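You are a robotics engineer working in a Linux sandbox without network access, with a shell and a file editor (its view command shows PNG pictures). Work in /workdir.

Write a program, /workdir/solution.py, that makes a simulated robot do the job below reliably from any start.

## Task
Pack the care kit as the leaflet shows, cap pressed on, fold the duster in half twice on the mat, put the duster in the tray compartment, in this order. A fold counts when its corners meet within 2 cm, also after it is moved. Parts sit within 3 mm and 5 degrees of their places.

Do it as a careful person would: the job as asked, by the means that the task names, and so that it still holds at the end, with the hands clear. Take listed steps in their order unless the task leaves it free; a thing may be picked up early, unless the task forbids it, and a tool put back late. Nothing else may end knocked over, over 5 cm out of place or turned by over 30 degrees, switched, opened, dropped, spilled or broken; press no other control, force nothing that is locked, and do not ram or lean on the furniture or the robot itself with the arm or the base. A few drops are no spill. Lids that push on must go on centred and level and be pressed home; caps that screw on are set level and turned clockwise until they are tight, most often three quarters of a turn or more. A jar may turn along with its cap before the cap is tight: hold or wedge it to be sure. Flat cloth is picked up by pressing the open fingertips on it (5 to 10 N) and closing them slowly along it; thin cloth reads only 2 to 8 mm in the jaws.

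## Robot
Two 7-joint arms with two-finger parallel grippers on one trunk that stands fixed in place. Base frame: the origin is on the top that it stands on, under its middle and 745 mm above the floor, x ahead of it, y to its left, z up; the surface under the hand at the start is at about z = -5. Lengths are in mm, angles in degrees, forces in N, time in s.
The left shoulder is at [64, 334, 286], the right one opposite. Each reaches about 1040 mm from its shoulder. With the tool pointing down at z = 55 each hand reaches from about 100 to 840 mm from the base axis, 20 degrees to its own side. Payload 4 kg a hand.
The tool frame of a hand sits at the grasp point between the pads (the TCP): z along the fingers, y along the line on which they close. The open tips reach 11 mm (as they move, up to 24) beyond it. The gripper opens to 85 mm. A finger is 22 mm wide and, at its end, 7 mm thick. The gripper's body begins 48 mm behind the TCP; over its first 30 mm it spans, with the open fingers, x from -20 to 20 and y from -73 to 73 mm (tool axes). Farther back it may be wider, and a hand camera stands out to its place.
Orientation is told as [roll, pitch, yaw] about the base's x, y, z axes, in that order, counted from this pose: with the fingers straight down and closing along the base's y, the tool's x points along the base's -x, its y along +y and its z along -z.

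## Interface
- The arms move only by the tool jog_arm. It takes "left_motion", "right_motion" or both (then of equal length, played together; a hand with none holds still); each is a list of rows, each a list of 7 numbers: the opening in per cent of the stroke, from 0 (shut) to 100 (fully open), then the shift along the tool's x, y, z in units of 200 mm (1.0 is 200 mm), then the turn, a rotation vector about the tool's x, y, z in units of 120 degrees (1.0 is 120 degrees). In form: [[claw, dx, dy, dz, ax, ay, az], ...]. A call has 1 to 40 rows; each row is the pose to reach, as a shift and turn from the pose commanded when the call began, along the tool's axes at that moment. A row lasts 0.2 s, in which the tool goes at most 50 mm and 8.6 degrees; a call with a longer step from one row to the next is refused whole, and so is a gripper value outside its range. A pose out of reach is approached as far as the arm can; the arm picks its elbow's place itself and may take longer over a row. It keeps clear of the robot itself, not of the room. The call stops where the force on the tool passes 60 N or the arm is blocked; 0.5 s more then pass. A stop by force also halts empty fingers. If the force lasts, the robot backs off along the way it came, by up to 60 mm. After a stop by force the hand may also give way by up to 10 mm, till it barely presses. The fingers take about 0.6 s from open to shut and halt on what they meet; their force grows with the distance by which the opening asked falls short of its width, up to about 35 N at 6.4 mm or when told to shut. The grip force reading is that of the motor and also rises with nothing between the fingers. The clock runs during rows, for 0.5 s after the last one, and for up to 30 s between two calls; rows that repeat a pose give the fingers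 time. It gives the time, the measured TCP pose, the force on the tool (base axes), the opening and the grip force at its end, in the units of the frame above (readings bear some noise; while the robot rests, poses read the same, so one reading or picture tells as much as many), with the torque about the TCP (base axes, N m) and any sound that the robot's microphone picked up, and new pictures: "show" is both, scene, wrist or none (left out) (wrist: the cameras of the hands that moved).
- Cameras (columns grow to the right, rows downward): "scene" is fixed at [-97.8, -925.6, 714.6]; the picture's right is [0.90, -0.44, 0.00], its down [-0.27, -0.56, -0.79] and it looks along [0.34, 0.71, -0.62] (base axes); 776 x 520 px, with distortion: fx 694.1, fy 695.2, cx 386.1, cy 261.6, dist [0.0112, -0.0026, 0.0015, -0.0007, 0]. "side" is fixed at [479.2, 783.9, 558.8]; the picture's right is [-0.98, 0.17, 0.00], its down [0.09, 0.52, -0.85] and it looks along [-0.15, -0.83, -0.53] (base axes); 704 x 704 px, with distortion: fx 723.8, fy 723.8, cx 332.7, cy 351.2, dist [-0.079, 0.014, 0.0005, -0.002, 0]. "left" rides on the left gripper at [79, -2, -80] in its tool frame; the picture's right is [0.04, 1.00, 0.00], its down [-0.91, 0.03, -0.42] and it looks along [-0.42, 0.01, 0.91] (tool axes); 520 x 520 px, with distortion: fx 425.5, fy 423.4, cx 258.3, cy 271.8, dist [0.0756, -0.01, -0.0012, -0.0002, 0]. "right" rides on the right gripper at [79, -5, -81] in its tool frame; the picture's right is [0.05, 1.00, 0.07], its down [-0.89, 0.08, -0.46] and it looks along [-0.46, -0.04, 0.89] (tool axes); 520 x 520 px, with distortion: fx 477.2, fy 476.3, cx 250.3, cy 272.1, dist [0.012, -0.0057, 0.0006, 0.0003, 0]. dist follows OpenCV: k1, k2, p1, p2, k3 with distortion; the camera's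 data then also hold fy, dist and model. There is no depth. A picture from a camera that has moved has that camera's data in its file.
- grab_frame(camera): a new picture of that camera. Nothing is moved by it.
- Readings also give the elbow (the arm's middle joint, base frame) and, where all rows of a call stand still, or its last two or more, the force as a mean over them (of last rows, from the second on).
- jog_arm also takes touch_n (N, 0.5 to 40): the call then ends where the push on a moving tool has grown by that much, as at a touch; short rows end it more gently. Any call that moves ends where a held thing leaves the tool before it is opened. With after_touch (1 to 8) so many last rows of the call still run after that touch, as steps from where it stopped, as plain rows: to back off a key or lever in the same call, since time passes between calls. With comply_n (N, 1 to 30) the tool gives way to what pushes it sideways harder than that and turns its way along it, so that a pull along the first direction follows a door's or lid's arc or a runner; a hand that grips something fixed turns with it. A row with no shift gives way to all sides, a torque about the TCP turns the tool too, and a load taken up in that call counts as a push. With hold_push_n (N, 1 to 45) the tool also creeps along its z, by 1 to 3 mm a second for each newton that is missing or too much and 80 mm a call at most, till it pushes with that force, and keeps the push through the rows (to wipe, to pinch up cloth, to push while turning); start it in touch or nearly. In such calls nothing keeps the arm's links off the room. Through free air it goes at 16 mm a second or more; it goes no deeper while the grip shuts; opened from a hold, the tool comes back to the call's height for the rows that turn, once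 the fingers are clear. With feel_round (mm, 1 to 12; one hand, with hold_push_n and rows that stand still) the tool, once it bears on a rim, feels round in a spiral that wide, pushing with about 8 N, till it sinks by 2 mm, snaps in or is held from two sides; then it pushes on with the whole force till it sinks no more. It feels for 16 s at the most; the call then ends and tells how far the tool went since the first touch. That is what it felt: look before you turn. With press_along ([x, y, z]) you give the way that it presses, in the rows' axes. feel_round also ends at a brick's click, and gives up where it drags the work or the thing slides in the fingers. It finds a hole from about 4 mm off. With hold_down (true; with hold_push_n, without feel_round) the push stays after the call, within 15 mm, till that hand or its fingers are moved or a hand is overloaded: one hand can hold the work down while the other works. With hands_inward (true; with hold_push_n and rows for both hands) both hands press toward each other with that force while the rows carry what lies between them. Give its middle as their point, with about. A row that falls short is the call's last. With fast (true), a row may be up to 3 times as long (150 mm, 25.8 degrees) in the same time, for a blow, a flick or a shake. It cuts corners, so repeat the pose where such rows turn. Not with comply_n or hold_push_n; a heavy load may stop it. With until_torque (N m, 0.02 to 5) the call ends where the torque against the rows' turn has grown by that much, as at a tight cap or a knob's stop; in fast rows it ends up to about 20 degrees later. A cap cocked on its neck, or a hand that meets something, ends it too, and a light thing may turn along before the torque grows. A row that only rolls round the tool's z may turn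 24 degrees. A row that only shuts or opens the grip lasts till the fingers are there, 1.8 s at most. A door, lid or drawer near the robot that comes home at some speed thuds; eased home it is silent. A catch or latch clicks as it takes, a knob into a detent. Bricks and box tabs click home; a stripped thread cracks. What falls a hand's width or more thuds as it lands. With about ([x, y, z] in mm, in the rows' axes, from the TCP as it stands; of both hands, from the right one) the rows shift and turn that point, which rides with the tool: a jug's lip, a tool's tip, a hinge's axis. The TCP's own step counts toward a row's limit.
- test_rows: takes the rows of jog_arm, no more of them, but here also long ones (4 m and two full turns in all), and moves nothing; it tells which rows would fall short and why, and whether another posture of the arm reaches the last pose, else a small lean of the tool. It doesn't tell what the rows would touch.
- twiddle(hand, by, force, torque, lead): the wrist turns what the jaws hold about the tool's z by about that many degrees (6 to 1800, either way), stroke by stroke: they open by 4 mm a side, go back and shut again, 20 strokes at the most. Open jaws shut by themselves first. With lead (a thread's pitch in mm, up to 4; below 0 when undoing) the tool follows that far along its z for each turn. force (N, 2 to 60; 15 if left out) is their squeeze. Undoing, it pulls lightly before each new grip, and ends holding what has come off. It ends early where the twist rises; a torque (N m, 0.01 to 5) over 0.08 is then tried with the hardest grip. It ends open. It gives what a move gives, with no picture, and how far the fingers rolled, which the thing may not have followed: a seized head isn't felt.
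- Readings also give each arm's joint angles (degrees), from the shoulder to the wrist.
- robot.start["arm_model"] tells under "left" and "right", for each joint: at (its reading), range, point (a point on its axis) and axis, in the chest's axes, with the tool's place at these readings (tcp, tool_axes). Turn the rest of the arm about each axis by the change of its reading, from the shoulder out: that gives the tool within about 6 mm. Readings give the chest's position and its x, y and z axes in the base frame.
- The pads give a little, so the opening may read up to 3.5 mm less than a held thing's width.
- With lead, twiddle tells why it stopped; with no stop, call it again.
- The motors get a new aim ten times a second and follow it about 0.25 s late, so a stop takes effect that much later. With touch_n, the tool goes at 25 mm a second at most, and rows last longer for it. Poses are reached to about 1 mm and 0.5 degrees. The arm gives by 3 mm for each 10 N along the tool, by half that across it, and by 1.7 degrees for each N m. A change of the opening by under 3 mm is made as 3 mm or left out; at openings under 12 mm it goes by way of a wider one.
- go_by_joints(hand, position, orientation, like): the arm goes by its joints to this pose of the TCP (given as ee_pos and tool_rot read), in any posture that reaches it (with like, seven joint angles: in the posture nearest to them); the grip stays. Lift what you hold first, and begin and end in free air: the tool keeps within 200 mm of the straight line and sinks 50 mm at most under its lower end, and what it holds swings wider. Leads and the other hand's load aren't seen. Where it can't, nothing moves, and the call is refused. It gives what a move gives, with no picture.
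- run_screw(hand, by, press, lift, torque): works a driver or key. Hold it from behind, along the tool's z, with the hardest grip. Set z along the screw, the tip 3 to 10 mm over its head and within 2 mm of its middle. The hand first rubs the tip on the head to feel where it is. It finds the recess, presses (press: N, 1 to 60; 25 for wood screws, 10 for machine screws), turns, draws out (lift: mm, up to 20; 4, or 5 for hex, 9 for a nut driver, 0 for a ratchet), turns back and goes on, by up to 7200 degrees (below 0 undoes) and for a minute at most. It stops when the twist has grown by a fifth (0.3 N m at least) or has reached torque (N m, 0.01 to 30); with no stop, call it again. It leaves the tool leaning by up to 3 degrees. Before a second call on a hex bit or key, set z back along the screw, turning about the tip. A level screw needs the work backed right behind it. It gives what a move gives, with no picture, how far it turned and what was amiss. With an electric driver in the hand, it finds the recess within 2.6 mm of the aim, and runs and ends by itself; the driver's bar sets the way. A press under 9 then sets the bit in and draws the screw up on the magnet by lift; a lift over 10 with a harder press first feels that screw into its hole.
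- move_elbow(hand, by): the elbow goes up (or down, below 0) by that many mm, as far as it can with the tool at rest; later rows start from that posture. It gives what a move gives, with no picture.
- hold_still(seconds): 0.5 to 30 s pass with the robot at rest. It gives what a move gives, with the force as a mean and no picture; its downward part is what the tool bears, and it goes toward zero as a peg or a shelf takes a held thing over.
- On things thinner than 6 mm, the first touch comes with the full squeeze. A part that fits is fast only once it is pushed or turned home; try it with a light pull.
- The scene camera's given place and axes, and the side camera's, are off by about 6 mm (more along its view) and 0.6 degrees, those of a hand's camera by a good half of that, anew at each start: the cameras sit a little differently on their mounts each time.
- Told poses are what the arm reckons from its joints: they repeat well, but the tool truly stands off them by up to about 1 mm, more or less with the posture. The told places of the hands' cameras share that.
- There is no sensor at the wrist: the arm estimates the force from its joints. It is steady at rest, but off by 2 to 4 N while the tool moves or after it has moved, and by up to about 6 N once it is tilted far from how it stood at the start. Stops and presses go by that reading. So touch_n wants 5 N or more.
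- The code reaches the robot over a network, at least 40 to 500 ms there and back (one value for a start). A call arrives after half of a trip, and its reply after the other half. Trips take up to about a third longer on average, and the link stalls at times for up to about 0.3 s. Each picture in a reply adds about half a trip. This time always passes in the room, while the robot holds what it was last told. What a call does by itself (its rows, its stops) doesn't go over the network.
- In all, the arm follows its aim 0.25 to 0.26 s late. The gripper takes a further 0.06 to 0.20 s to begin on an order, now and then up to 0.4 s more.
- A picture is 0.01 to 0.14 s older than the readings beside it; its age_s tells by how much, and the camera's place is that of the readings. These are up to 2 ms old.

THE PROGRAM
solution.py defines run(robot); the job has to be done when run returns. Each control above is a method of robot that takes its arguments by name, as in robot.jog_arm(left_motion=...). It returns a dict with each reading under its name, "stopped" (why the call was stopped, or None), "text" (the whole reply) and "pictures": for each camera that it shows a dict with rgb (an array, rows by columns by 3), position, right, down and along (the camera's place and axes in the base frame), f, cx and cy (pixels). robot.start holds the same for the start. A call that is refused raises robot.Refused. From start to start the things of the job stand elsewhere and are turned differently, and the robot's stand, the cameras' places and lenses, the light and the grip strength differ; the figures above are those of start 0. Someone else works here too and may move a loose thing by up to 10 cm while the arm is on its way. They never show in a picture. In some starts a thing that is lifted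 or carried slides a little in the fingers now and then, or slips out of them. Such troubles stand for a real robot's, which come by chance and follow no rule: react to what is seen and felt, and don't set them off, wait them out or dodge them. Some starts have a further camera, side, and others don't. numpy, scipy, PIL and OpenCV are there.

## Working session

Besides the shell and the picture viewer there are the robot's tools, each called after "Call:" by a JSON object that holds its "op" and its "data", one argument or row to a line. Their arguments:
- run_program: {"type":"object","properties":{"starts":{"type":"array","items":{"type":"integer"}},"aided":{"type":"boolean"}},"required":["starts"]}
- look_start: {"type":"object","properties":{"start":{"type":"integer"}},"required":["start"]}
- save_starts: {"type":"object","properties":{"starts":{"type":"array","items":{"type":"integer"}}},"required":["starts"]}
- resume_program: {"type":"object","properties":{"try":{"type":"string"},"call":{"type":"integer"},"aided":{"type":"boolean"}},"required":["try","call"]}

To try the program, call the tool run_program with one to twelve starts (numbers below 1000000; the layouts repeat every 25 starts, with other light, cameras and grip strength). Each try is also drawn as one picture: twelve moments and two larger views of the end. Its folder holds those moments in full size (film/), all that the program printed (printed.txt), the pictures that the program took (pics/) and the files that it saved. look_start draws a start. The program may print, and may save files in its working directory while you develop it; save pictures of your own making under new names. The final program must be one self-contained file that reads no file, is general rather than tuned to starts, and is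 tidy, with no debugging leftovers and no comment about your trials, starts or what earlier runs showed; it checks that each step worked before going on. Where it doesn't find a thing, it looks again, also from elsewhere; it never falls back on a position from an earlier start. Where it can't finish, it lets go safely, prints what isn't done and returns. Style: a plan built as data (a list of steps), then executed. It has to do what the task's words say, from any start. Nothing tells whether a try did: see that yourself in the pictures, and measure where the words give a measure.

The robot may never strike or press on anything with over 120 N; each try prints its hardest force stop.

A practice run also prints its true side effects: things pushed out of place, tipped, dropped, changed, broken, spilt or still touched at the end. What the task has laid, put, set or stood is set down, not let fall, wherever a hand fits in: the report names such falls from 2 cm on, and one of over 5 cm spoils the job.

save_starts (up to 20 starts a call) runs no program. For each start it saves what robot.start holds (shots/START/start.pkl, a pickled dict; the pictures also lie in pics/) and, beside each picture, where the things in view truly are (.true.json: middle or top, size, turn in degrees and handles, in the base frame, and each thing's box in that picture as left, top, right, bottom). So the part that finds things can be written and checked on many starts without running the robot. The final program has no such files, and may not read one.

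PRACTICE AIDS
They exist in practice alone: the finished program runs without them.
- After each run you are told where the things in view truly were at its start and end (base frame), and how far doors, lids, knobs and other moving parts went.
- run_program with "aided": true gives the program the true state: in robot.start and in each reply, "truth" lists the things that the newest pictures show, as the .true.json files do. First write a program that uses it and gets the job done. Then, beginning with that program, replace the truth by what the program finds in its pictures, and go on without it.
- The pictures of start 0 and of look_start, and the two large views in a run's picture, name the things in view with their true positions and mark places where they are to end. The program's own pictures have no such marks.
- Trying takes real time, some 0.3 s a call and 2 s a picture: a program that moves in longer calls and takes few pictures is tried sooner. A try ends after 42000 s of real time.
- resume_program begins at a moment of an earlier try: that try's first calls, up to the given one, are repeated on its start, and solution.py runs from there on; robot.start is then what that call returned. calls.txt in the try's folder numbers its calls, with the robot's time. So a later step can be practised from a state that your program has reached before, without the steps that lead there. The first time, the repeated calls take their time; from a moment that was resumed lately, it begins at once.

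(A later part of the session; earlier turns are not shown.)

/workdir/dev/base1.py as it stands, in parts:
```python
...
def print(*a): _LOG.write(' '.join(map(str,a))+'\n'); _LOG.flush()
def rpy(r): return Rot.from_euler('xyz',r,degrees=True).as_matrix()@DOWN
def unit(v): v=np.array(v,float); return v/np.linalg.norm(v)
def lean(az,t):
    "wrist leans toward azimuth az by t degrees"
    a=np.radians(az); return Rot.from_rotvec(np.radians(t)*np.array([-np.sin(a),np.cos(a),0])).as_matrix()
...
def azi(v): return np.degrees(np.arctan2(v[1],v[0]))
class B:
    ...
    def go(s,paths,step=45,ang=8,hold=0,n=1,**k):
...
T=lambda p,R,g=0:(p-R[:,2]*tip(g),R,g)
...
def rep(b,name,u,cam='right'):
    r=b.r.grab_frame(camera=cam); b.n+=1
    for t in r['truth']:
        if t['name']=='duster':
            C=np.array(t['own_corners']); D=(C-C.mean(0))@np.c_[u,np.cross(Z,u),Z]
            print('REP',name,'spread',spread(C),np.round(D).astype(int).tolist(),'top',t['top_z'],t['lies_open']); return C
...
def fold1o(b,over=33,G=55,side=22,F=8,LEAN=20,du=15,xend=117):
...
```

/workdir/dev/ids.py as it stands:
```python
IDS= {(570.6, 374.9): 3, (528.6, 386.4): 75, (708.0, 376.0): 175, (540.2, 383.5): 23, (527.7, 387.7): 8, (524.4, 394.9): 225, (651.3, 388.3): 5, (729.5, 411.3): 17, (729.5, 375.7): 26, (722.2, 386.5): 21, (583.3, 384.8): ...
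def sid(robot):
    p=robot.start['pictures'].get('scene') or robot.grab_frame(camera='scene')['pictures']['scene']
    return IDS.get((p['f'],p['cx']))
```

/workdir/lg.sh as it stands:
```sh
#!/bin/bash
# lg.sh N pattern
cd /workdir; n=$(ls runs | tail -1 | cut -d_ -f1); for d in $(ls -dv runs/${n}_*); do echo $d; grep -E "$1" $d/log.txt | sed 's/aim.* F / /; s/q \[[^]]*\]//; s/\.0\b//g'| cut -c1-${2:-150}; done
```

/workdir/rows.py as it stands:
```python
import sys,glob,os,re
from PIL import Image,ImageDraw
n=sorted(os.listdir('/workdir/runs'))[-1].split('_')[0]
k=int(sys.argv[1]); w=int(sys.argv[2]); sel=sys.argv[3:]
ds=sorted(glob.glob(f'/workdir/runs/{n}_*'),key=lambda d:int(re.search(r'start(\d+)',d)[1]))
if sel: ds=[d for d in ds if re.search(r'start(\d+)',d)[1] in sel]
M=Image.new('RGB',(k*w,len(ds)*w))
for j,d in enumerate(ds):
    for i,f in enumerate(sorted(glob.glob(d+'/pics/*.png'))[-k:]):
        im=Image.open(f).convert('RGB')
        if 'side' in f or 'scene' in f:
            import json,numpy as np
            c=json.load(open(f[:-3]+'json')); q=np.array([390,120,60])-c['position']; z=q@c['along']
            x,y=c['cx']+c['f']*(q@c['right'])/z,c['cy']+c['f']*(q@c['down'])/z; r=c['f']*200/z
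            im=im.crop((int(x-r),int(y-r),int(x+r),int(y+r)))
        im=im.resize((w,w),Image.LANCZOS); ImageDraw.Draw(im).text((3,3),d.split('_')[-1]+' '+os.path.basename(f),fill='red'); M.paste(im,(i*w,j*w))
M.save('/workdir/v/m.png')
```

Call:
{"op": "run_program", "data": {
  "starts": [0,25,50,75],
  "aided": true
}}

```text
start 0: the program ran to its end; ended at 153 s after 61 calls; force stops 0; side effects: ck duster is still touched; picture: runs/023_start0/film.png
truly, at the start (base frame, mm): small wax tin middle [188.0, -312.0, 9.0], turned 12.0 degrees; cork block middle [263.0, -353.0, 12.0], turned -151.0 degrees; oil bottle middle [489.0, -401.0, 37.0], turned 14.0 degrees; wax brush middle [296.0, -426.0, 44.0], turned -85.0 degrees; beech wax stick middle [396.0, -418.0, 29.0], turned -85.0 degrees; walnut wax stick middle [446.0, -413.0, 29.0], turned -85.0 degrees; white wax stick middle [346.0, -422.0, 29.0], turned -85.0 degrees; bottle cap middle [341.0, -558.0, 4.0], turned 50.0 degrees; duster middle [384.0, 146.0, 0.0], its own corners [[222.0, 251.0, -1.0], [274.0, -15.0, -1.0], [547.0, 39.0, -1.0], [495.0, 305.0, -1.0]], 99% lying open; mat top [373.0, 133.0, -2.0], turned -85.0 degrees; tray compartment top [469.0, -162.0, 1.0], turned -82.0 degrees; wooden tray middle [400.0, -171.0, 10.0], turned -82.0 degrees; leaflet middle [680.0, -34.0, 128.0], turned -85.0 degrees
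truly, at the end (base frame, mm): small wax tin middle [188.0, -312.0, 9.0], turned 12.0 degrees; cork block middle [263.0, -353.0, 12.0], turned -151.0 degrees; oil bottle middle [489.0, -401.0, 37.0], turned 14.0 degrees; wax brush middle [296.0, -426.0, 44.0], turned -85.0 degrees; beech wax stick middle [396.0, -418.0, 29.0], turned -85.0 degrees; walnut wax stick middle [446.0, -413.0, 29.0], turned -85.0 degrees; white wax stick middle [346.0, -422.0, 29.0], turned -85.0 degrees; bottle cap middle [341.0, -558.0, 4.0], turned 50.0 degrees; duster middle [361.0, 226.0, 72.0], its own corners [[388.0, 303.0, 38.0], [378.0, 308.0, 48.0], [383.0, 305.0, 36.0], [384.0, 299.0, 34.0]], 9% lying open; mat top [373.0, 133.0, -2.0], turned -85.0 degrees; tray compartment top [469.0, -162.0, 1.0], turned -82.0 degrees; wooden tray middle [400.0, -171.0, 10.0], turned -82.0 degrees; leaflet middle [680.0, -34.0, 128.0], turned -85.0 degrees

start 25: the program ran to its end; ended at 160 s after 61 calls; force stops 0; side effects: ck duster is still touched; picture: runs/023_start25/film.png
truly, at the start (base frame, mm): small wax tin middle [188.0, -312.0, 9.0], turned 12.0 degrees; cork block middle [263.0, -353.0, 12.0], turned -151.0 degrees; oil bottle middle [489.0, -401.0, 37.0], turned 14.0 degrees; wax brush middle [296.0, -426.0, 44.0], turned -85.0 degrees; beech wax stick middle [396.0, -418.0, 29.0], turned -85.0 degrees; walnut wax stick middle [446.0, -413.0, 29.0], turned -85.0 degrees; white wax stick middle [346.0, -422.0, 29.0], turned -85.0 degrees; bottle cap middle [341.0, -558.0, 4.0], turned 50.0 degrees; duster middle [384.0, 146.0, 0.0], its own corners [[222.0, 251.0, -1.0], [274.0, -15.0, -1.0], [547.0, 39.0, -1.0], [495.0, 305.0,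 -1.0]], 99% lying open; mat top [373.0, 133.0, -2.0], turned -85.0 degrees; tray compartment top [469.0, -162.0, 1.0], turned -82.0 degrees; leaflet middle [680.0, -34.0, 128.0], turned -85.0 degrees; wooden tray middle [400.0, -171.0, 10.0], turned -82.0 degrees
truly, at the end (base frame, mm): small wax tin middle [188.0, -312.0, 9.0], turned 12.0 degrees; cork block middle [263.0, -353.0, 12.0], turned -151.0 degrees; oil bottle middle [489.0, -401.0, 37.0], turned 14.0 degrees; wax brush middle [296.0, -426.0, 44.0], turned -85.0 degrees; beech wax stick middle [396.0, -418.0, 29.0], turned -85.0 degrees; walnut wax stick middle [446.0, -413.0, 29.0], turned -85.0 degrees; white wax stick middle [346.0, -422.0, 29.0], turned -85.0 degrees; bottle cap middle [341.0, -558.0, 4.0], turned 50.0 degrees; duster middle [367.0, 187.0, 94.0], its own corners [[365.0, 247.0, 20.0], [357.0, 229.0, 23.0], [355.0, 240.0, 19.0], [362.0, 246.0, 18.0]], 8% lying open; mat top [373.0, 133.0, -2.0], turned -85.0 degrees; tray compartment top [469.0, -162.0, 1.0], turned -82.0 degrees; wooden tray middle [400.0, -171.0, 10.0], turned -82.0 degrees; leaflet middle [680.0, -34.0, 128.0], turned -85.0 degrees

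start 50: the program ran to its end; ended at 152 s after 61 calls; force stops 0; side effects: ck duster is still touched; picture: runs/023_start50/film.png
truly, at the start (base frame, mm): small wax tin middle [188.0, -312.0, 9.0], turned 12.0 degrees; cork block middle [263.0, -353.0, 12.0], turned -151.0 degrees; oil bottle middle [489.0, -401.0, 37.0], turned 14.0 degrees; wax brush middle [296.0, -426.0, 44.0], turned -85.0 degrees; beech wax stick middle [396.0, -418.0, 29.0], turned -85.0 degrees; walnut wax stick middle [446.0, -413.0, 29.0], turned -85.0 degrees; white wax stick middle [346.0, -422.0, 29.0], turned -85.0 degrees; bottle cap middle [341.0, -558.0, 4.0], turned 50.0 degrees; duster middle [384.0, 146.0, 0.0], its own corners [[222.0, 251.0, -1.0], [274.0, -15.0, -1.0], [547.0, 39.0, -1.0], [495.0, 305.0, -1.0]], 99% lying open; mat top [373.0, 133.0, -2.0], turned -85.0 degrees; tray compartment top [469.0, -162.0, 1.0], turned -82.0 degrees; leaflet middle [680.0, -34.0, 128.0], turned -85.0 degrees; wooden tray middle [400.0, -171.0, 10.0], turned -82.0 degrees
truly, at the end (base frame, mm): small wax tin middle [188.0, -312.0, 9.0], turned 12.0 degrees; cork block middle [263.0, -353.0, 12.0], turned -151.0 degrees; oil bottle middle [489.0, -401.0, 37.0], turned 14.0 degrees; wax brush middle [296.0, -426.0, 44.0], turned -85.0 degrees; beech wax stick middle [396.0, -418.0, 29.0], turned -85.0 degrees; walnut wax stick middle [446.0, -413.0, 29.0], turned -85.0 degrees; white wax stick middle [346.0, -422.0, 29.0], turned -85.0 degrees; bottle cap middle [341.0, -558.0, 4.0], turned 50.0 degrees; duster middle [348.0, 195.0, 65.0], its own corners [[372.0, 286.0, 47.0], [346.0, 254.0, 42.0], [289.0, 231.0, 2.0], [358.0, 124.0, -1.0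]], 16% lying open; mat top [373.0, 133.0, -2.0], turned -85.0 degrees; tray compartment top [469.0, -162.0, 1.0], turned -82.0 degrees; wooden tray middle [400.0, -171.0, 10.0], turned -82.0 degrees; leaflet middle [680.0, -34.0, 128.0], turned -85.0 degrees

start 75: the program ran to its end; ended at 159 s after 61 calls; force stops 0; side effects: ck duster is still touched; picture: runs/023_start75/film.png
truly, at the start (base frame, mm): small wax tin middle [188.0, -312.0, 9.0], turned 12.0 degrees; cork block middle [263.0, -353.0, 12.0], turned -151.0 degrees; oil bottle middle [489.0, -401.0, 37.0], turned 14.0 degrees; wax brush middle [296.0, -426.0, 44.0], turned -85.0 degrees; beech wax stick middle [396.0, -418.0, 29.0], turned -85.0 degrees; walnut wax stick middle [446.0, -413.0, 29.0], turned -85.0 degrees; white wax stick middle [346.0, -422.0, 29.0], turned -85.0 degrees; bottle cap middle [341.0, -558.0, 4.0], turned 50.0 degrees; duster middle [384.0, 146.0, 0.0], its own corners [[222.0, 251.0, -1.0], [274.0, -15.0, -1.0], [547.0, 39.0, -1.0], [495.0, 305.0, -1.0]], 99% lying open; mat top [373.0, 133.0, -2.0], turned -85.0 degrees; tray compartment top [469.0, -161.0, 1.0], turned -82.0 degrees; leaflet middle [680.0, -34.0, 128.0], turned -85.0 degrees; wooden tray middle [400.0, -171.0, 10.0], turned -82.0 degrees
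truly, at the end (base frame, mm): small wax tin middle [188.0, -312.0, 9.0], turned 12.0 degrees; cork block middle [263.0, -353.0, 12.0], turned -151.0 degrees; oil bottle middle [489.0, -401.0, 37.0], turned 14.0 degrees; wax brush middle [296.0, -426.0, 44.0], turned -85.0 degrees; beech wax stick middle [396.0, -418.0, 29.0], turned -85.0 degrees; walnut wax stick middle [446.0, -413.0, 29.0], turned -85.0 degrees; white wax stick middle [346.0, -422.0, 29.0], turned -85.0 degrees; bottle cap middle [341.0, -558.0, 4.0], turned 50.0 degrees; duster middle [360.0, 167.0, 96.0], its own corners [[365.0, 264.0, 10.0], [342.0, 181.0, 85.0], [304.0, 177.0, 57.0], [354.0, 170.0, -1.0]], 11% lying open; mat top [373.0, 133.0, -2.0], turned -85.0 degrees; tray compartment top [469.0, -161.0, 1.0], turned -82.0 degrees; wooden tray middle [400.0, -171.0, 10.0], turned -82.0 degrees; leaflet middle [680.0, -34.0, 128.0], turned -85.0 degrees
```

```bash
cd /workdir && ./lg.sh 'REP|reach|Error' 150 | sed 's/REP //; s/, /,/g'; python3 rows.py 12 150
```

```text
runs/023_start0
fold1 [[138,2,-2],[-140,2,-2],[-142,2,-3],[137,1,-3]]
gaps [0,4.8]
hang spread 17 [[7,0,2],[-9,-6,3],[0,3,-2],[2,3,-2]] top 163 0.1
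laid spread 12 [[-1,-7,-1],[-1,5,1],[0,5,0],[1,-2,-1]] top 34 0.2
gaps [0,3.6]
hang2 spread 17 [[12,-4,0],[-5,0,2],[-4,3,-2],[-3,2,-2]] top 160 0.1
laid spread 5 [[3,1,-2],[-1,-1,2],[-1,2,0],[0,-3,0]] top 37 0.24
gaps [0,6]
hang2 spread 15 [[8,5,4],[-5,-2,4],[-3,-1,-4],[0,-2,-4]] top 160 0.1
laid spread 5 [[2,0,-2],[-1,0,2],[0,2,0],[-1,-2,0]] top 35 0.24
gaps [0,4.4]
hang2 spread 14 [[4,0,-1],[-4,1,8],[0,1,-3],[0,-2,-5]] top 160 0.1
laid spread 19 [[-1,-4,0],[5,8,0],[-1,5,0],[-3,-9,1]] top 42 0.21
gaps [0,4]
hang2 spread 19 [[5,-2,-1],[-6,5,9],[-1,2,-2],[2,-5,-5]] top 163 0.09
runs/023_start25
fold1 [[139,1,-2],[-140,3,-2],[-142,2,-3],[136,2,-3]]
gaps [1.7,3.1]
hang spread 18 [[9,0,2],[-9,2,4],[-4,-1,-2],[4,-1,-4]] top 166 0.1
laid spread 12 [[6,3,-1],[-4,-3,1],[-2,-1,1],[0,0,-1]] top 18 0.26
gaps [2.9,3.6]
hang2 spread 17 [[3,4,0],[-5,-9,2],[-1,-1,-1],[2,6,-2]] top 162 0.08
laid spread 17 [[7,5,-1],[-6,-6,2],[-1,-1,1],[0,2,-1]] top 23 0.26
gaps [1.9,3.6]
hang2 spread 22 [[7,7,1],[-3,-13,1],[-3,-2,-1],[0,7,-2]] top 164 0.07
laid spread 12 [[4,6,-1],[-2,-5,2],[-1,-3,1],[-1,1,-1]] top 22 0.26
gaps [1.9,3.6]
hang2 spread 16 [[3,6,0],[-2,-10,2],[-2,-1,0],[1,4,-2]] top 167 0.07
laid spread 15 [[4,4,-2],[-5,-7,1],[0,-1,1],[1,3,-1]] top 22 0.26
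gaps [1.9,6.7]
hang2 spread 20 [[6,5,0],[-4,-12,3],[-4,0,-1],[2,6,-2]] top 167 0.08
runs/023_start50
fold1 [[138,1,-2],[-141,2,-2],[-142,1,-3],[136,0,-3]]
gaps [1.9,1.9]
hang spread 147 [[2,56,31],[-4,29,5],[-52,-13,-18],[54,-73,-18]] top 163 0.15
laid spread 131 [[5,46,-4],[-19,22,-4],[-24,13,10],[38,-80,-4]] top 29 0.28
gaps [1.5,1.9]
hang2 spread 146 [[0,49,22],[-4,32,9],[-12,10,-15],[16,-91,-15]] top 161 0.12
laid spread 154 [[-3,58,0],[-24,28,0],[6,7,2],[21,-93,0]] top 28 0.28
gaps [1.5,1.9]
hang2 spread 155 [[8,56,19],[-8,38,10],[4,0,-15],[-5,-94,-15]] top 161 0.14
laid spread 154 [[1,53,-1],[-21,30,-1],[-11,15,3],[31,-98,-1]] top 32 0.3
gaps [0,2.2]
hang2 spread 159 [[50,51,14],[-13,37,10],[-39,9,-12],[2,-98,-14]] top 156 0.17
laid spread 172 [[1,64,7],[6,37,4],[-29,5,-1],[21,-106,-9]] top 36 0.27
gaps [0,1.9]
hang2 spread 167 [[36,58,24],[7,30,20],[-51,12,-20],[8,-100,-23]] top 166 0.16
runs/023_start75
fold1 [[139,0,-2],[-140,3,-2],[-143,1,-3],[136,1,-3]]
gaps [1.6,5.2]
hang spread 110 [[3,25,12],[-24,27,13],[-35,-8,-12],[57,-43,-12]] top 166 0.15
laid spread 96 [[-6,26,0],[-10,25,1],[-31,2,0],[47,-53,0]] top 37 0.3
gaps [2,2]
hang2 spread 84 [[11,39,9],[-5,14,12],[-10,-10,-10],[4,-43,-11]] top 162 0.1
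laid spread 89 [[-1,39,0],[-3,26,1],[-19,-19,0],[23,-46,0]] top 31 0.3
gaps [2.8,11.6]
hang2 spread 86 [[17,31,-22],[-1,16,32],[-6,-2,17],[-10,-46,-27]] top 168 0.12
laid spread 78 [[-7,34,-6],[8,20,10],[-12,-12,6],[10,-43,-8]] top 32 0.24
gaps [2.4,2]
hang2 spread 100 [[13,43,-22],[-9,14,45],[-3,-8,8],[-1,-49,-32]] top 170 0.1
laid spread 81 [[-23,33,-10],[21,18,3],[-15,-14,18],[17,-37,-10]] top 42 0.27
gaps [4.4,2]
hang2 spread 112 [[22,64,-27],[2,-18,47],[-36,-17,18],[11,-29,-38]] top 170 0.11
```

View /workdir/v/m.png

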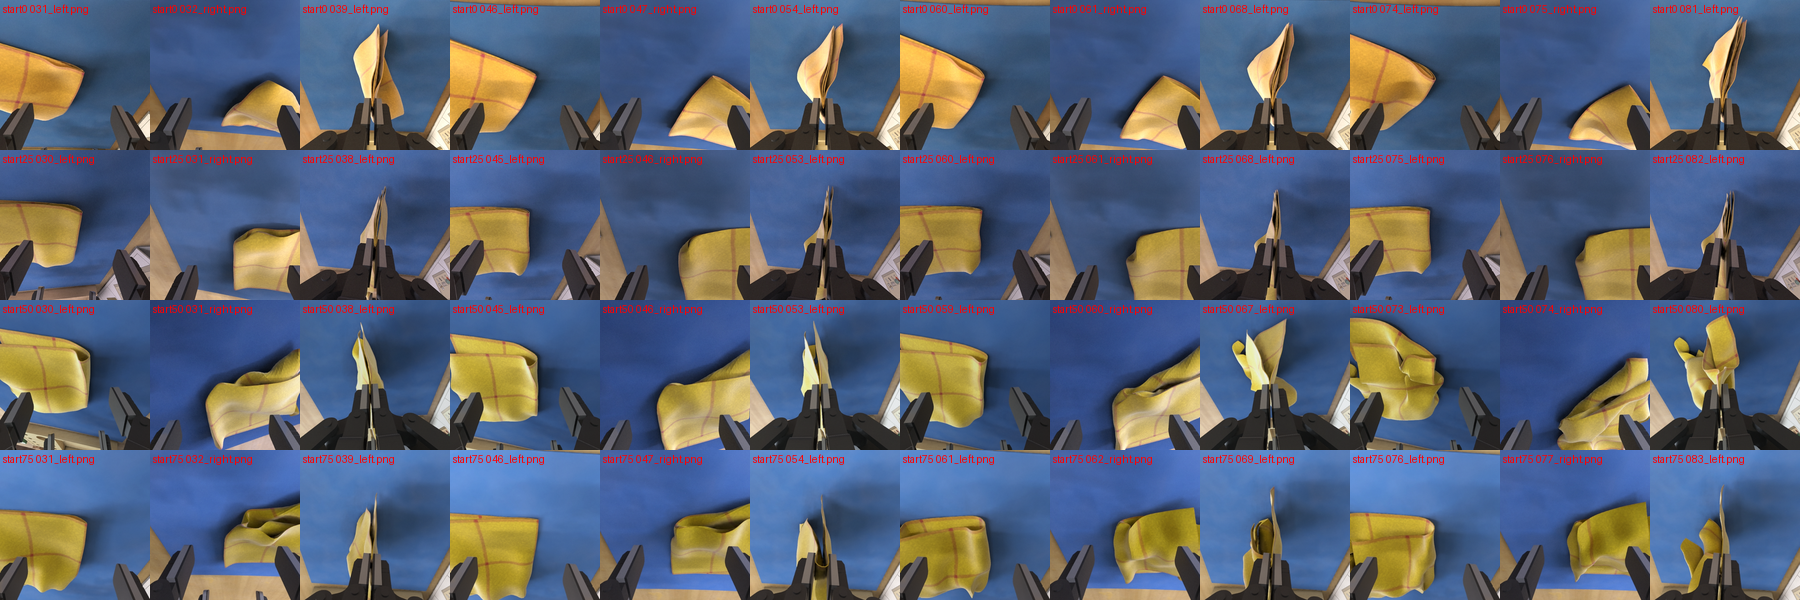

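```bash
cd /workdir && cat dev/base1.py dev/ids.py > solution.py; cat >> solution.py <<'EOF'
def run(robot):
    b=B(robot); S=sid(robot); A,Bh='right','left'
    G,F,LA,iA,LB,iB,over={0:(52,6,20,135,20,6,36),50:(52,6,20,135,20,6,36),75:(46,8,20,135,20,6,36),25:(46,8,6,140,6,2,40),100:(85,8,20,135,20,6,36)}[S]
    C,mc,um,vm=fold1o(b,over=over)
    u=unit(C[3]-C[2]); u[2]=0; v=np.cross(Z,u); m=C.mean(0); m[2]-=1; w=-v
    V={'left':rpy([0,0,azi(u)+270]),'right':rpy([0,0,azi(u)+90])}
    RR=lambda h,t: lean(azi(v if h=='left' else w),t)@V[h]
    P=lambda h,s,t: m+w*(s+11*np.cos(np.radians(t))*(1 if h=='left' else -1)*(1 if t>=0 else -1))+Z*11*abs(np.sin(np.radians(t)))
    R={A:RR(A,LA),Bh:RR(Bh,LB)}; a={A:P(A,iA,LA)+Z*3,Bh:P(Bh,iB,LB)}; o={A:w,Bh:v}
    ims={A:[],Bh:[]}
    def keep():
        for h in a: ims[h].append(b.last['pictures'][h]['rgb'][230:480,90:430])
        print('REP',[(b.last[h+'_finger_gap'],round(b.last[h+'_force'][2])) for h in a])
    b.go({h:[T(a[h]+Z*80+o[h]*30,R[h],G),T(a[h]+Z*20,R[h],G),T(a[h]+Z*4-R[h][:,2]*3,R[h],G)] for h in a},step=30)
    b.go({h:[(None,None)] for h in a},hold=7,hold_push_n=F,show='wrist'); keep()
    if G==85:
        b.go({h:[(None,None,72)] for h in a},n=4,hold_push_n=F,show='wrist'); keep()
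        b.go({h:[(None,None,60)] for h in a},n=4,hold_push_n=F,show='wrist'); keep()
        b.go({h:[T(a[h]+Z*9,R[h],60),T(a[h]+Z*9,R[h],30)] for h in a},n=4,show='wrist'); keep()
        b.go({h:[T(a[h]+Z*9,R[h],0)] for h in a},n=5,hold=2,show='wrist'); keep()
    else:
        for g in (G-10,G-22,13,0):
            b.go({h:[(None,None,g)] for h in a},n=3,hold_push_n=F,show='wrist'); keep()
    a={h:a[h]+o[h]*2 for h in a}
    b.go({h:[T(a[h]+Z*40,R[h])] for h in a},step=12,show='wrist'); keep()
    b.go({h:[T(a[h]+Z*150,R[h])] for h in a},step=12,show='wrist'); keep(); rep(b,'hang',u,Bh)
    cv2.imwrite('seq.png',np.vstack([np.hstack(ims[h]) for h in a])[...,::-1])
EOF
```

```text
(no output)
```

Call:
{"op": "run_program", "data": {
  "starts": [0,25,50,75,100],
  "aided": true
}}

```text
start 0: the program ran to its end; ended at 60 s after 21 calls; force stops 0; side effects: ck duster is still touched; picture: runs/024_start0/film.png
truly, at the start (base frame, mm): small wax tin middle [188.0, -312.0, 9.0], turned 12.0 degrees; cork block middle [263.0, -353.0, 12.0], turned -151.0 degrees; oil bottle middle [489.0, -401.0, 37.0], turned 14.0 degrees; wax brush middle [296.0, -426.0, 44.0], turned -85.0 degrees; beech wax stick middle [396.0, -418.0, 29.0], turned -85.0 degrees; walnut wax stick middle [446.0, -413.0, 29.0], turned -85.0 degrees; white wax stick middle [346.0, -422.0, 29.0], turned -85.0 degrees; bottle cap middle [341.0, -558.0, 4.0], turned 50.0 degrees; duster middle [384.0, 146.0, 0.0], its own corners [[222.0, 251.0, -1.0], [274.0, -15.0, -1.0], [547.0, 39.0, -1.0], [495.0, 305.0, -1.0]], 99% lying open; mat top [373.0, 133.0, -2.0], turned -85.0 degrees; tray compartment top [469.0, -162.0, 1.0], turned -82.0 degrees; wooden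 tray middle [400.0, -171.0, 10.0], turned -82.0 degrees; leaflet middle [680.0, -34.0, 128.0], turned -85.0 degrees
truly, at the end (base frame, mm): small wax tin middle [188.0, -312.0, 9.0], turned 12.0 degrees; cork block middle [263.0, -353.0, 12.0], turned -151.0 degrees; oil bottle middle [489.0, -401.0, 37.0], turned 14.0 degrees; wax brush middle [296.0, -426.0, 44.0], turned -85.0 degrees; beech wax stick middle [396.0, -418.0, 29.0], turned -85.0 degrees; walnut wax stick middle [446.0, -413.0, 29.0], turned -85.0 degrees; white wax stick middle [346.0, -422.0, 29.0], turned -85.0 degrees; bottle cap middle [341.0, -558.0, 4.0], turned 50.0 degrees; duster middle [373.0, 299.0, 93.0], its own corners [[378.0, 356.0, 25.0], [349.0, 368.0, 38.0], [365.0, 359.0, 20.0], [378.0, 356.0, 21.0]], 11% lying open; mat top [373.0, 133.0, -2.0], turned -85.0 degrees; tray compartment top [469.0, -162.0, 1.0], turned -82.0 degrees; leaflet middle [680.0, -34.0, 128.0], turned -85.0 degrees; wooden tray middle [400.0, -171.0, 10.0], turned -82.0 degrees

start 25: the program ran to its end; ended at 61 s after 21 calls; force stops 0; side effects: ck duster is still touched; picture: runs/024_start25/film.png
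truly, at the start (base frame, mm): small wax tin middle [188.0, -312.0, 9.0], turned 12.0 degrees; cork block middle [263.0, -353.0, 12.0], turned -151.0 degrees; oil bottle middle [489.0, -401.0, 37.0], turned 14.0 degrees; wax brush middle [296.0, -426.0, 44.0], turned -85.0 degrees; beech wax stick middle [396.0, -418.0, 29.0], turned -85.0 degrees; walnut wax stick middle [446.0, -413.0, 29.0], turned -85.0 degrees; white wax stick middle [346.0, -422.0, 29.0], turned -85.0 degrees; bottle cap middle [341.0, -558.0, 4.0], turned 50.0 degrees; duster middle [384.0, 146.0, 0.0], its own corners [[222.0, 251.0, -1.0], [274.0, -15.0, -1.0], [547.0, 39.0, -1.0], [495.0, 305.0, -1.0]], 99% lying open; mat top [373.0, 133.0, -2.0], turned -85.0 degrees; tray compartment top [469.0, -162.0, 1.0], turned -82.0 degrees; leaflet middle [680.0, -34.0, 128.0], turned -85.0 degrees; wooden tray middle [400.0, -171.0, 10.0], turned -82.0 degrees
truly, at the end (base frame, mm): small wax tin middle [188.0, -312.0, 9.0], turned 12.0 degrees; cork block middle [263.0, -353.0, 12.0], turned -151.0 degrees; oil bottle middle [489.0, -401.0, 37.0], turned 14.0 degrees; wax brush middle [296.0, -426.0, 44.0], turned -85.0 degrees; beech wax stick middle [396.0, -418.0, 29.0], turned -85.0 degrees; walnut wax stick middle [446.0, -413.0, 29.0], turned -85.0 degrees; white wax stick middle [346.0, -422.0, 29.0], turned -85.0 degrees; bottle cap middle [341.0, -558.0, 4.0], turned 50.0 degrees; duster middle [368.0, 327.0, 50.0], its own corners [[352.0, 359.0, 27.0], [348.0, 364.0, 27.0], [240.0, 367.0, -4.0], [497.0, 374.0, -4.0]], 29% lying open; mat top [373.0, 133.0, -2.0], turned -85.0 degrees; tray compartment top [469.0, -162.0, 1.0], turned -82.0 degrees; leaflet middle [680.0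, -34.0, 128.0], turned -85.0 degrees; wooden tray middle [400.0, -171.0, 10.0], turned -82.0 degrees

start 50: the program ran to its end; ended at 60 s after 21 calls; force stops 0; side effects: ck duster is still touched; picture: runs/024_start50/film.png
truly, at the start (base frame, mm): small wax tin middle [188.0, -312.0, 9.0], turned 12.0 degrees; cork block middle [263.0, -353.0, 12.0], turned -151.0 degrees; oil bottle middle [489.0, -401.0, 37.0], turned 14.0 degrees; wax brush middle [296.0, -426.0, 44.0], turned -85.0 degrees; beech wax stick middle [396.0, -418.0, 29.0], turned -85.0 degrees; walnut wax stick middle [446.0, -413.0, 29.0], turned -85.0 degrees; white wax stick middle [346.0, -422.0, 29.0], turned -85.0 degrees; bottle cap middle [341.0, -558.0, 4.0], turned 50.0 degrees; duster middle [384.0, 146.0, 0.0], its own corners [[222.0, 251.0, -1.0], [274.0, -15.0, -1.0], [547.0, 39.0, -1.0], [495.0, 305.0, -1.0]], 99% lying open; mat top [373.0, 133.0, -2.0], turned -85.0 degrees; tray compartment top [469.0, -162.0, 1.0], turned -82.0 degrees; leaflet middle [680.0, -34.0, 128.0], turned -85.0 degrees; wooden tray middle [400.0, -171.0, 10.0], turned -82.0 degrees
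truly, at the end (base frame, mm): small wax tin middle [188.0, -312.0, 9.0], turned 12.0 degrees; cork block middle [263.0, -353.0, 12.0], turned -151.0 degrees; oil bottle middle [489.0, -401.0, 37.0], turned 14.0 degrees; wax brush middle [296.0, -426.0, 44.0], turned -85.0 degrees; beech wax stick middle [396.0, -418.0, 29.0], turned -85.0 degrees; walnut wax stick middle [446.0, -413.0, 29.0], turned -85.0 degrees; white wax stick middle [346.0, -422.0, 29.0], turned -85.0 degrees; bottle cap middle [341.0, -558.0, 4.0], turned 50.0 degrees; duster middle [372.0, 274.0, 75.0], its own corners [[380.0, 365.0, 31.0], [354.0, 356.0, 29.0], [328.0, 269.0, -1.0], [433.0, 285.0, -1.0]], 16% lying open; mat top [373.0, 133.0, -2.0], turned -85.0 degrees; tray compartment top [469.0, -162.0, 1.0], turned -82.0 degrees; leaflet middle [680.0, -34.0, 128.0], turned -85.0 degrees; wooden tray middle [400.0, -171.0, 10.0], turned -82.0 degrees

start 75: the program ran to its end; ended at 58 s after 21 calls; force stops 0; side effects: ck duster is still touched; picture: runs/024_start75/film.png
truly, at the start (base frame, mm): small wax tin middle [188.0, -312.0, 9.0], turned 12.0 degrees; cork block middle [263.0, -353.0, 12.0], turned -151.0 degrees; oil bottle middle [489.0, -401.0, 37.0], turned 14.0 degrees; wax brush middle [296.0, -426.0, 44.0], turned -85.0 degrees; beech wax stick middle [396.0, -418.0, 29.0], turned -85.0 degrees; walnut wax stick middle [446.0, -413.0, 29.0], turned -85.0 degrees; white wax stick middle [346.0, -422.0, 29.0], turned -85.0 degrees; bottle cap middle [341.0, -558.0, 4.0], turned 50.0 degrees; duster middle [384.0, 146.0, 0.0], its own corners [[222.0, 251.0, -1.0], [274.0, -15.0, -1.0], [547.0, 39.0, -1.0], [495.0, 305.0,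 -1.0]], 99% lying open; mat top [373.0, 133.0, -2.0], turned -85.0 degrees; tray compartment top [469.0, -161.0, 1.0], turned -82.0 degrees; leaflet middle [680.0, -34.0, 128.0], turned -85.0 degrees; wooden tray middle [400.0, -171.0, 10.0], turned -82.0 degrees
truly, at the end (base frame, mm): small wax tin middle [188.0, -312.0, 9.0], turned 12.0 degrees; cork block middle [263.0, -353.0, 12.0], turned -151.0 degrees; oil bottle middle [489.0, -401.0, 37.0], turned 14.0 degrees; wax brush middle [296.0, -426.0, 44.0], turned -85.0 degrees; beech wax stick middle [396.0, -418.0, 29.0], turned -85.0 degrees; walnut wax stick middle [446.0, -413.0, 29.0], turned -85.0 degrees; white wax stick middle [346.0, -422.0, 29.0], turned -85.0 degrees; bottle cap middle [341.0, -558.0, 4.0], turned 50.0 degrees; duster middle [371.0, 322.0, 50.0], its own corners [[354.0, 351.0, 24.0], [343.0, 362.0, 27.0], [232.0, 348.0, -4.0], [498.0, 374.0, -4.0]], 29% lying open; mat top [373.0, 133.0, -2.0], turned -85.0 degrees; tray compartment top [469.0, -161.0, 1.0], turned -82.0 degrees; leaflet middle [680.0, -34.0, 128.0], turned -85.0 degrees; wooden tray middle [400.0, -171.0, 10.0], turned -82.0 degrees

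start 100: the program ran to its end; ended at 64 s after 21 calls; force stops 0; side effects: ck duster is still touched; picture: runs/024_start100/film.png
truly, at the start (base frame, mm): small wax tin middle [188.0, -312.0, 9.0], turned 12.0 degrees; cork block middle [263.0, -353.0, 12.0], turned -151.0 degrees; oil bottle middle [489.0, -401.0, 37.0], turned 14.0 degrees; wax brush middle [296.0, -426.0, 44.0], turned -85.0 degrees; beech wax stick middle [396.0, -418.0, 29.0], turned -85.0 degrees; walnut wax stick middle [446.0, -413.0, 29.0], turned -85.0 degrees; white wax stick middle [346.0, -422.0, 29.0], turned -85.0 degrees; bottle cap middle [341.0, -558.0, 4.0], turned 50.0 degrees; duster middle [384.0, 146.0, 0.0], its own corners [[222.0, 251.0, -1.0], [274.0, -15.0, -1.0], [547.0, 39.0, -1.0], [495.0, 305.0, -1.0]], 99% lying open; mat top [373.0, 133.0, -2.0], turned -85.0 degrees; tray compartment top [469.0, -161.0, 1.0], turned -82.0 degrees; wooden tray middle [400.0, -171.0, 10.0], turned -82.0 degrees; leaflet middle [680.0, -34.0, 128.0], turned -85.0 degrees
truly, at the end (base frame, mm): small wax tin middle [188.0, -312.0, 9.0], turned 12.0 degrees; cork block middle [263.0, -353.0, 12.0], turned -151.0 degrees; oil bottle middle [489.0, -401.0, 37.0], turned 14.0 degrees; wax brush middle [296.0, -426.0, 44.0], turned -85.0 degrees; beech wax stick middle [396.0, -418.0, 29.0], turned -85.0 degrees; walnut wax stick middle [446.0, -413.0, 29.0], turned -85.0 degrees; white wax stick middle [346.0, -422.0, 29.0], turned -85.0 degrees; bottle cap middle [341.0, -558.0, 4.0], turned 50.0 degrees; duster middle [371.0, 287.0, 79.0], its own corners [[378.0, 356.0, 39.0], [356.0, 372.0, 21.0], [341.0, 323.0, -1.0], [403.0, 306.0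, -1.0]], 12% lying open; mat top [373.0, 133.0, -2.0], turned -85.0 degrees; tray compartment top [469.0, -161.0, 1.0], turned -82.0 degrees; leaflet middle [680.0, -34.0, 128.0], turned -85.0 degrees; wooden tray middle [400.0, -171.0, 10.0], turned -82.0 degrees
```

```bash
cd /workdir && ./lg.sh 'REP|reach|Error' 150 | sed 's/REP //; s/, /,/g' | tr '\n' ' ' | sed 's/runs/\nruns/g'; cat > seq.py <<'EOF'
import glob,cv2,numpy as np,sys
n=sorted(glob.glob('runs/*'))[-1].split('/')[1][:3]; o=[]
for d in sorted(glob.glob(f'runs/{n}_*'),key=lambda d:int(d.split('start')[1])):
    if len(sys.argv)>3 and d.split('start')[1] not in sys.argv[3:]: continue
    im=cv2.imread(d+'/'+(sys.argv[2] if len(sys.argv)>2 else 'seq.png'))
    if im is None: continue
    im=cv2.resize(im,None,fx=float(sys.argv[1]),fy=float(sys.argv[1]),interpolation=cv2.INTER_AREA); cv2.putText(im,d.split('start')[1],(2,14),0,.5,(0,0,255),1); o.append(im)
W=max(i.shape[1] for i in o); cv2.imwrite('v/m.png',np.vstack([np.pad(i,((0,0),(0,W-i.shape[1]),(0,0))) for i in o]))
EOF
python3 seq.py .62
```

```text
runs/024_start0 fold1 [[140,0,-2],[-139,3,-2],[-141,3,-3],[138,0,-3]] [(52,4),(50.8,8)] [(41.6,7),(41.6,5)] [(29.1,7),(29.1,8)] [(11.2,6),(11.2,7)] [(1.6,8),(2.4,6)] [(1.6,-2),(2.4,-1)] [(1.6,-2),(2.4,0)] hang spread 31 [[8,-5,-1],[-14,10,12],[-2,0,-6],[7,-5,-6]] top 164 0.11 
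runs/024_start25 fold1 [[139,1,-2],[-140,2,-2],[-141,2,-3],[137,-2,-3]] [(45.6,8),(45.6,9)] [(36.5,8),(36,8)] [(24.5,8),(24.5,10)] [(13.2,7),(12.7,7)] [(0,9),(3.6,9)] [(0,1),(1.9,-1)] [(0,0),(1.9,-3)] hang spread 257 [[-6,-6,16],[-9,-1,16],[-121,9,-16],[136,-2,-16]] top 164 0.29 
runs/024_start50 fold1 [[138,1,-2],[-141,2,-2],[-142,1,-3],[136,1,-3]] [(51.1,5),(52.9,6)] [(41.1,6),(40.7,6)] [(28.9,6),(28.1,8)] [(11.1,4),(10.7,6)] [(1.5,6),(3,7)] [(1.5,-3),(2.2,-1)] [(1.5,-2),(2.2,-1)] hang spread 112 [[8,45,16],[-16,39,14],[-49,-45,-16],[57,-39,-16]] top 165 0.16 
runs/024_start75 fold1 [[139,1,-2],[-140,3,-2],[-143,2,-3],[136,0,-3]] [(46,7),(45.6,8)] [(36.4,9),(36.4,10)] [(24,8),(24.4,10)] [(12.4,3),(12.8,1)] [(0,7),(2,8)] [(0,0),(2,0)] [(0,1),(2,-2)] hang spread 267 [[-3,-7,14],[-16,4,17],[-124,-1,-15],[143,4,-15]] top 163 0.29 
runs/024_start100 fold1 [[137,2,-2],[-141,3,-2],[-144,2,-3],[135,1,-3]] [(85.7,8),(85.7,9)] [(72.8,8),(73.3,9)] [(61.2,9),(60.9,10)] [(29.6,0),(29.6,-1)] [(2,3),(12.8,0)] [(2,0),(12.8,0)] [(2,-2),(12.8,0)] hang spread 82 [[11,16,24],[-9,33,6],[-31,-13,-16],[29,-36,-16]] top 159 0.12 
```

View /workdir/v/m.png

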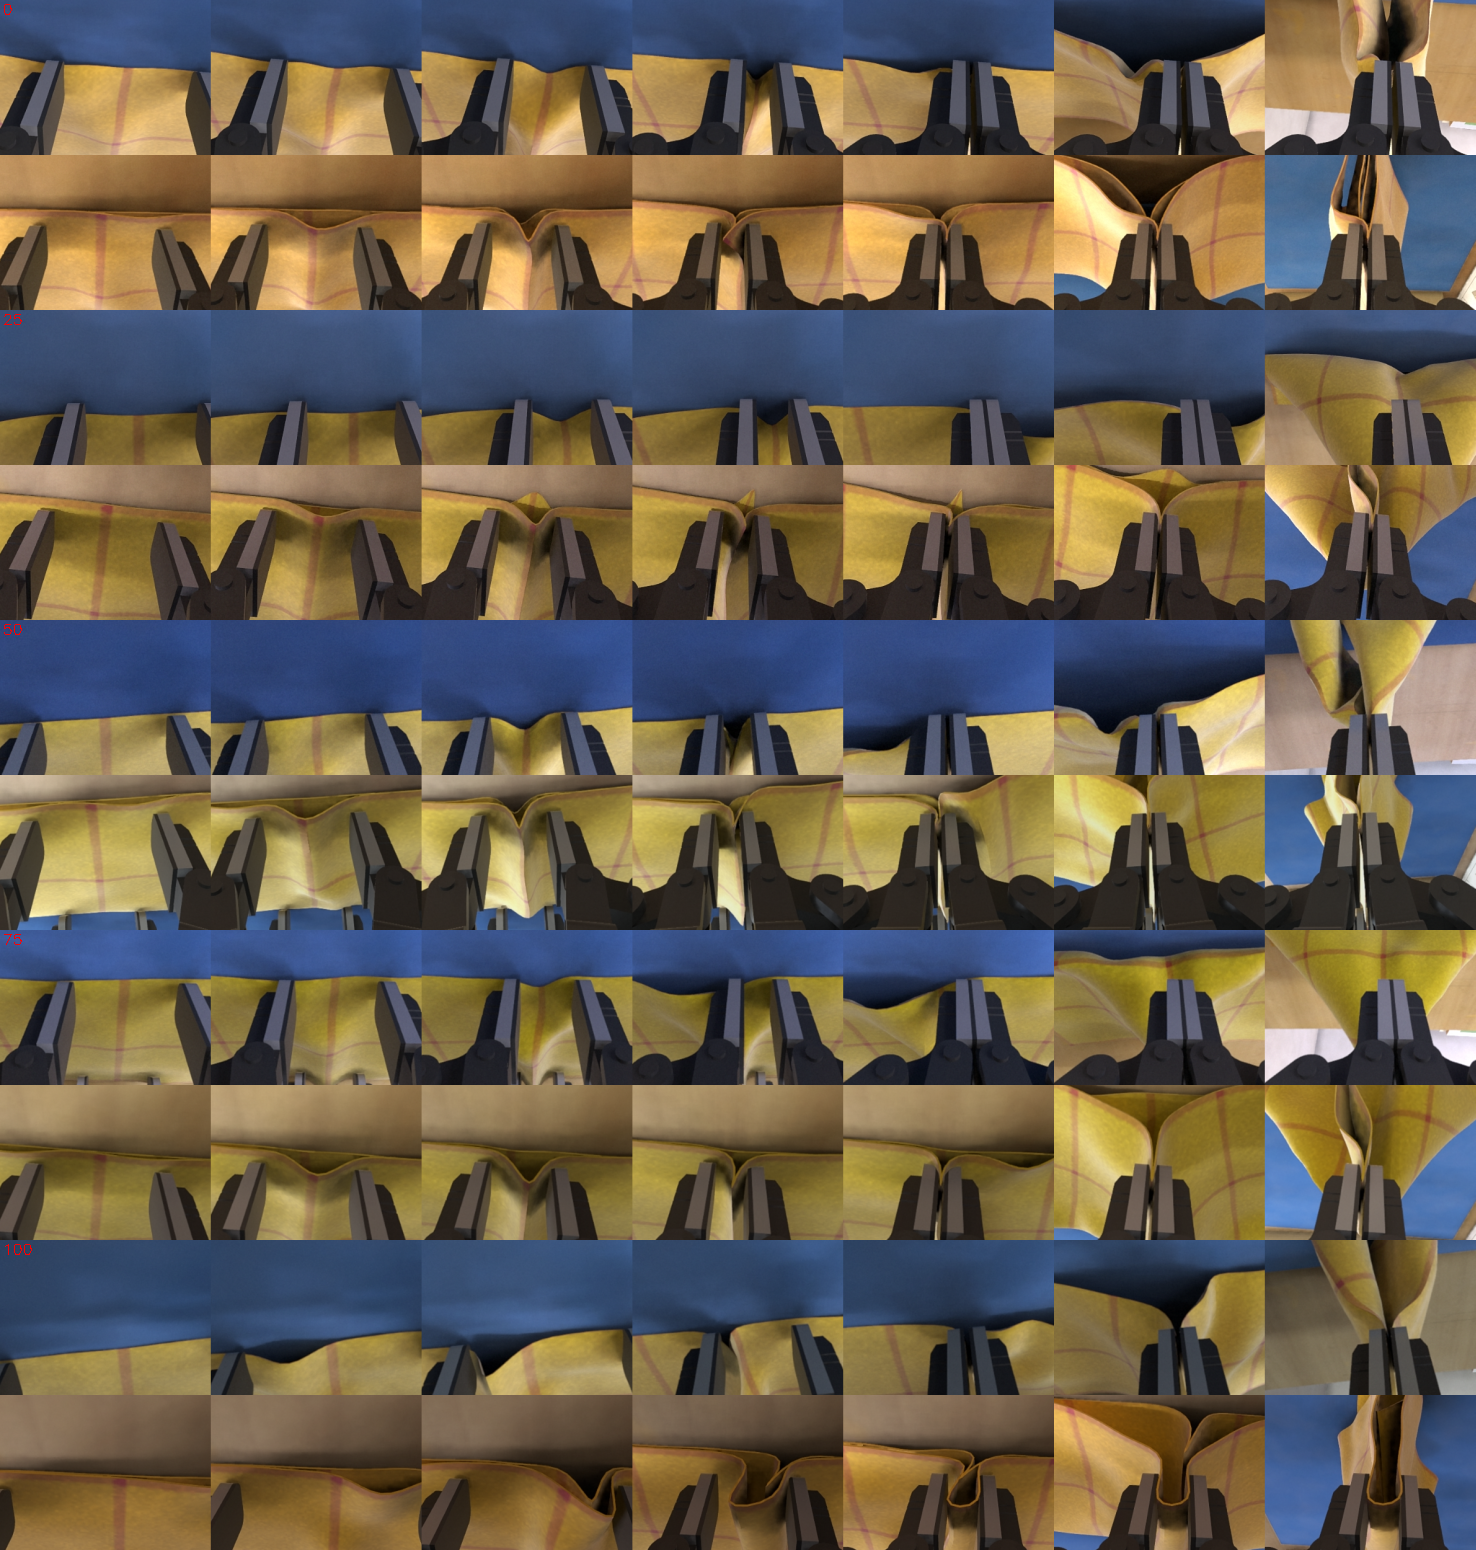

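```bash
cd /workdir && python3 - <<'EOF'
import cv2,numpy as np
o=[]
for s in (0,50):
    im=cv2.imread(f'runs/024_start{s}/seq.png')
    r=[cv2.resize(im[250+(50 if s==0 else 0):250+(200 if s==0 else 150),340*i+80:340*i+240],None,fx=2,fy=2,interpolation=cv2.INTER_CUBIC) for i in range(2,7)]
    o.append(np.hstack(r))
cv2.imwrite('v/m.png',(255*(np.vstack(o)/255.)**.7).astype(np.uint8))
EOF
```

```text
(no output)
```

View /workdir/v/m.png

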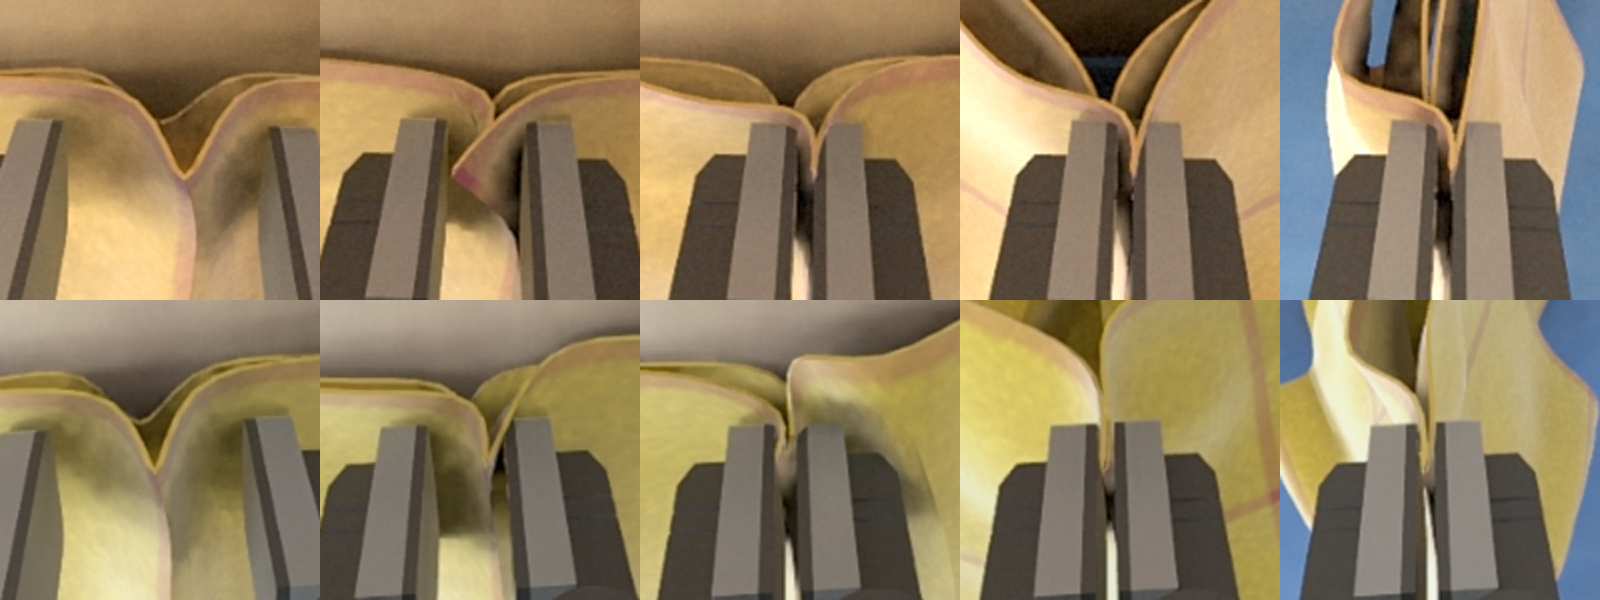

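```bash
cd /workdir && cat dev/base1.py dev/ids.py > solution.py; cat >> solution.py <<'EOF'
def run(robot):
    b=B(robot); S=sid(robot); A,Bh='right','left'; F=8; LB=20; iB=6; over=36
    GB,GA,LA,iA,seq={0:(58,62,20,135,0),25:(58,62,20,135,1),50:(62,68,20,135,0),75:(62,68,20,135,1),100:(60,62,20,128,0),125:(60,62,0,143,1)}[S]
    C,mc,um,vm=fold1o(b,over=over)
    u=unit(C[3]-C[2]); u[2]=0; v=np.cross(Z,u); m=C.mean(0); m[2]-=1; w=-v
    V={'left':rpy([0,0,azi(u)+270]),'right':rpy([0,0,azi(u)+90])}
    RR=lambda h,t: lean(azi(v if h=='left' else w),t)@V[h]
    P=lambda h,s,t: m+w*(s+11*np.cos(np.radians(t))*(1 if h=='left' else -1)*(1 if t>=0 else -1))+Z*11*abs(np.sin(np.radians(t)))
    R={A:RR(A,LA),Bh:RR(Bh,LB)}; a={A:P(A,iA,LA)+Z*3,Bh:P(Bh,iB,LB)}; o={A:w,Bh:v}; G={A:GA,Bh:GB}
    ims={A:[],Bh:[]}
    def keep():
        for h in a: ims[h].append(b.last['pictures'][h]['rgb'][230:480,100:440])
        print('REP',[b.last[h+'_finger_gap'] for h in a])
    b.go({h:[T(a[h]+Z*80+o[h]*30,R[h],G[h]),T(a[h]+Z*20,R[h],G[h]),T(a[h]+Z*4-R[h][:,2]*3,R[h],G[h])] for h in a},step=30)
    b.go({h:[(None,None)] for h in a},hold=7,hold_push_n=F,show='wrist'); keep()
    if seq: b.go({A:[(None,None)],Bh:[(None,None,GB-28)]},n=7,hold_push_n=F,show='wrist'); keep()
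    else: b.go({h:[(None,None,G[h]-18)] for h in a},n=4,hold_push_n=F,show='wrist'); keep()
    b.go({A:[(None,None,GA-32)],Bh:[(None,None,GB-28)]},n=6,hold_push_n=F,show='wrist'); keep()
    g={A:GA-32,Bh:GB-28}; a[Bh]=a[Bh]+v*3
    b.go({h:[T(a[h]+Z*6,R[h],g[h])] for h in a},n=2,hold=1,show='wrist'); keep()
    b.go({h:[T(a[h]+Z*5,R[h],g[h]*f) for f in np.linspace(.85,0,6)] for h in a},hold=3,show='wrist'); keep()
    a={h:a[h]+o[h]*1 for h in a}
    b.go({h:[T(a[h]+Z*40,R[h])] for h in a},step=12,show='wrist'); keep()
    b.go({h:[T(a[h]+Z*150,R[h])] for h in a},step=12,show='wrist'); keep(); rep(b,'hang',u,Bh)
    cv2.imwrite('seq.png',np.vstack([np.hstack(ims[h]) for h in a])[...,::-1])
    c=(a[A]+a[Bh])/2; a={h:a[h]-c+mc+um*60+vm*50 for h in a}; d=u
    b.go({h:[T(a[h]+Z*135-d*165,R[h])] for h in a},step=15,hold=3)
    b.go({h:[T(a[h]+Z*z+d*x,R[h]) for x,z in [(-125,108),(-80,78),(-45,45),(-15,22),(0,10)]] for h in a},step=12); rep(b,'laid',u,Bh)
EOF
```

```text
(no output)
```

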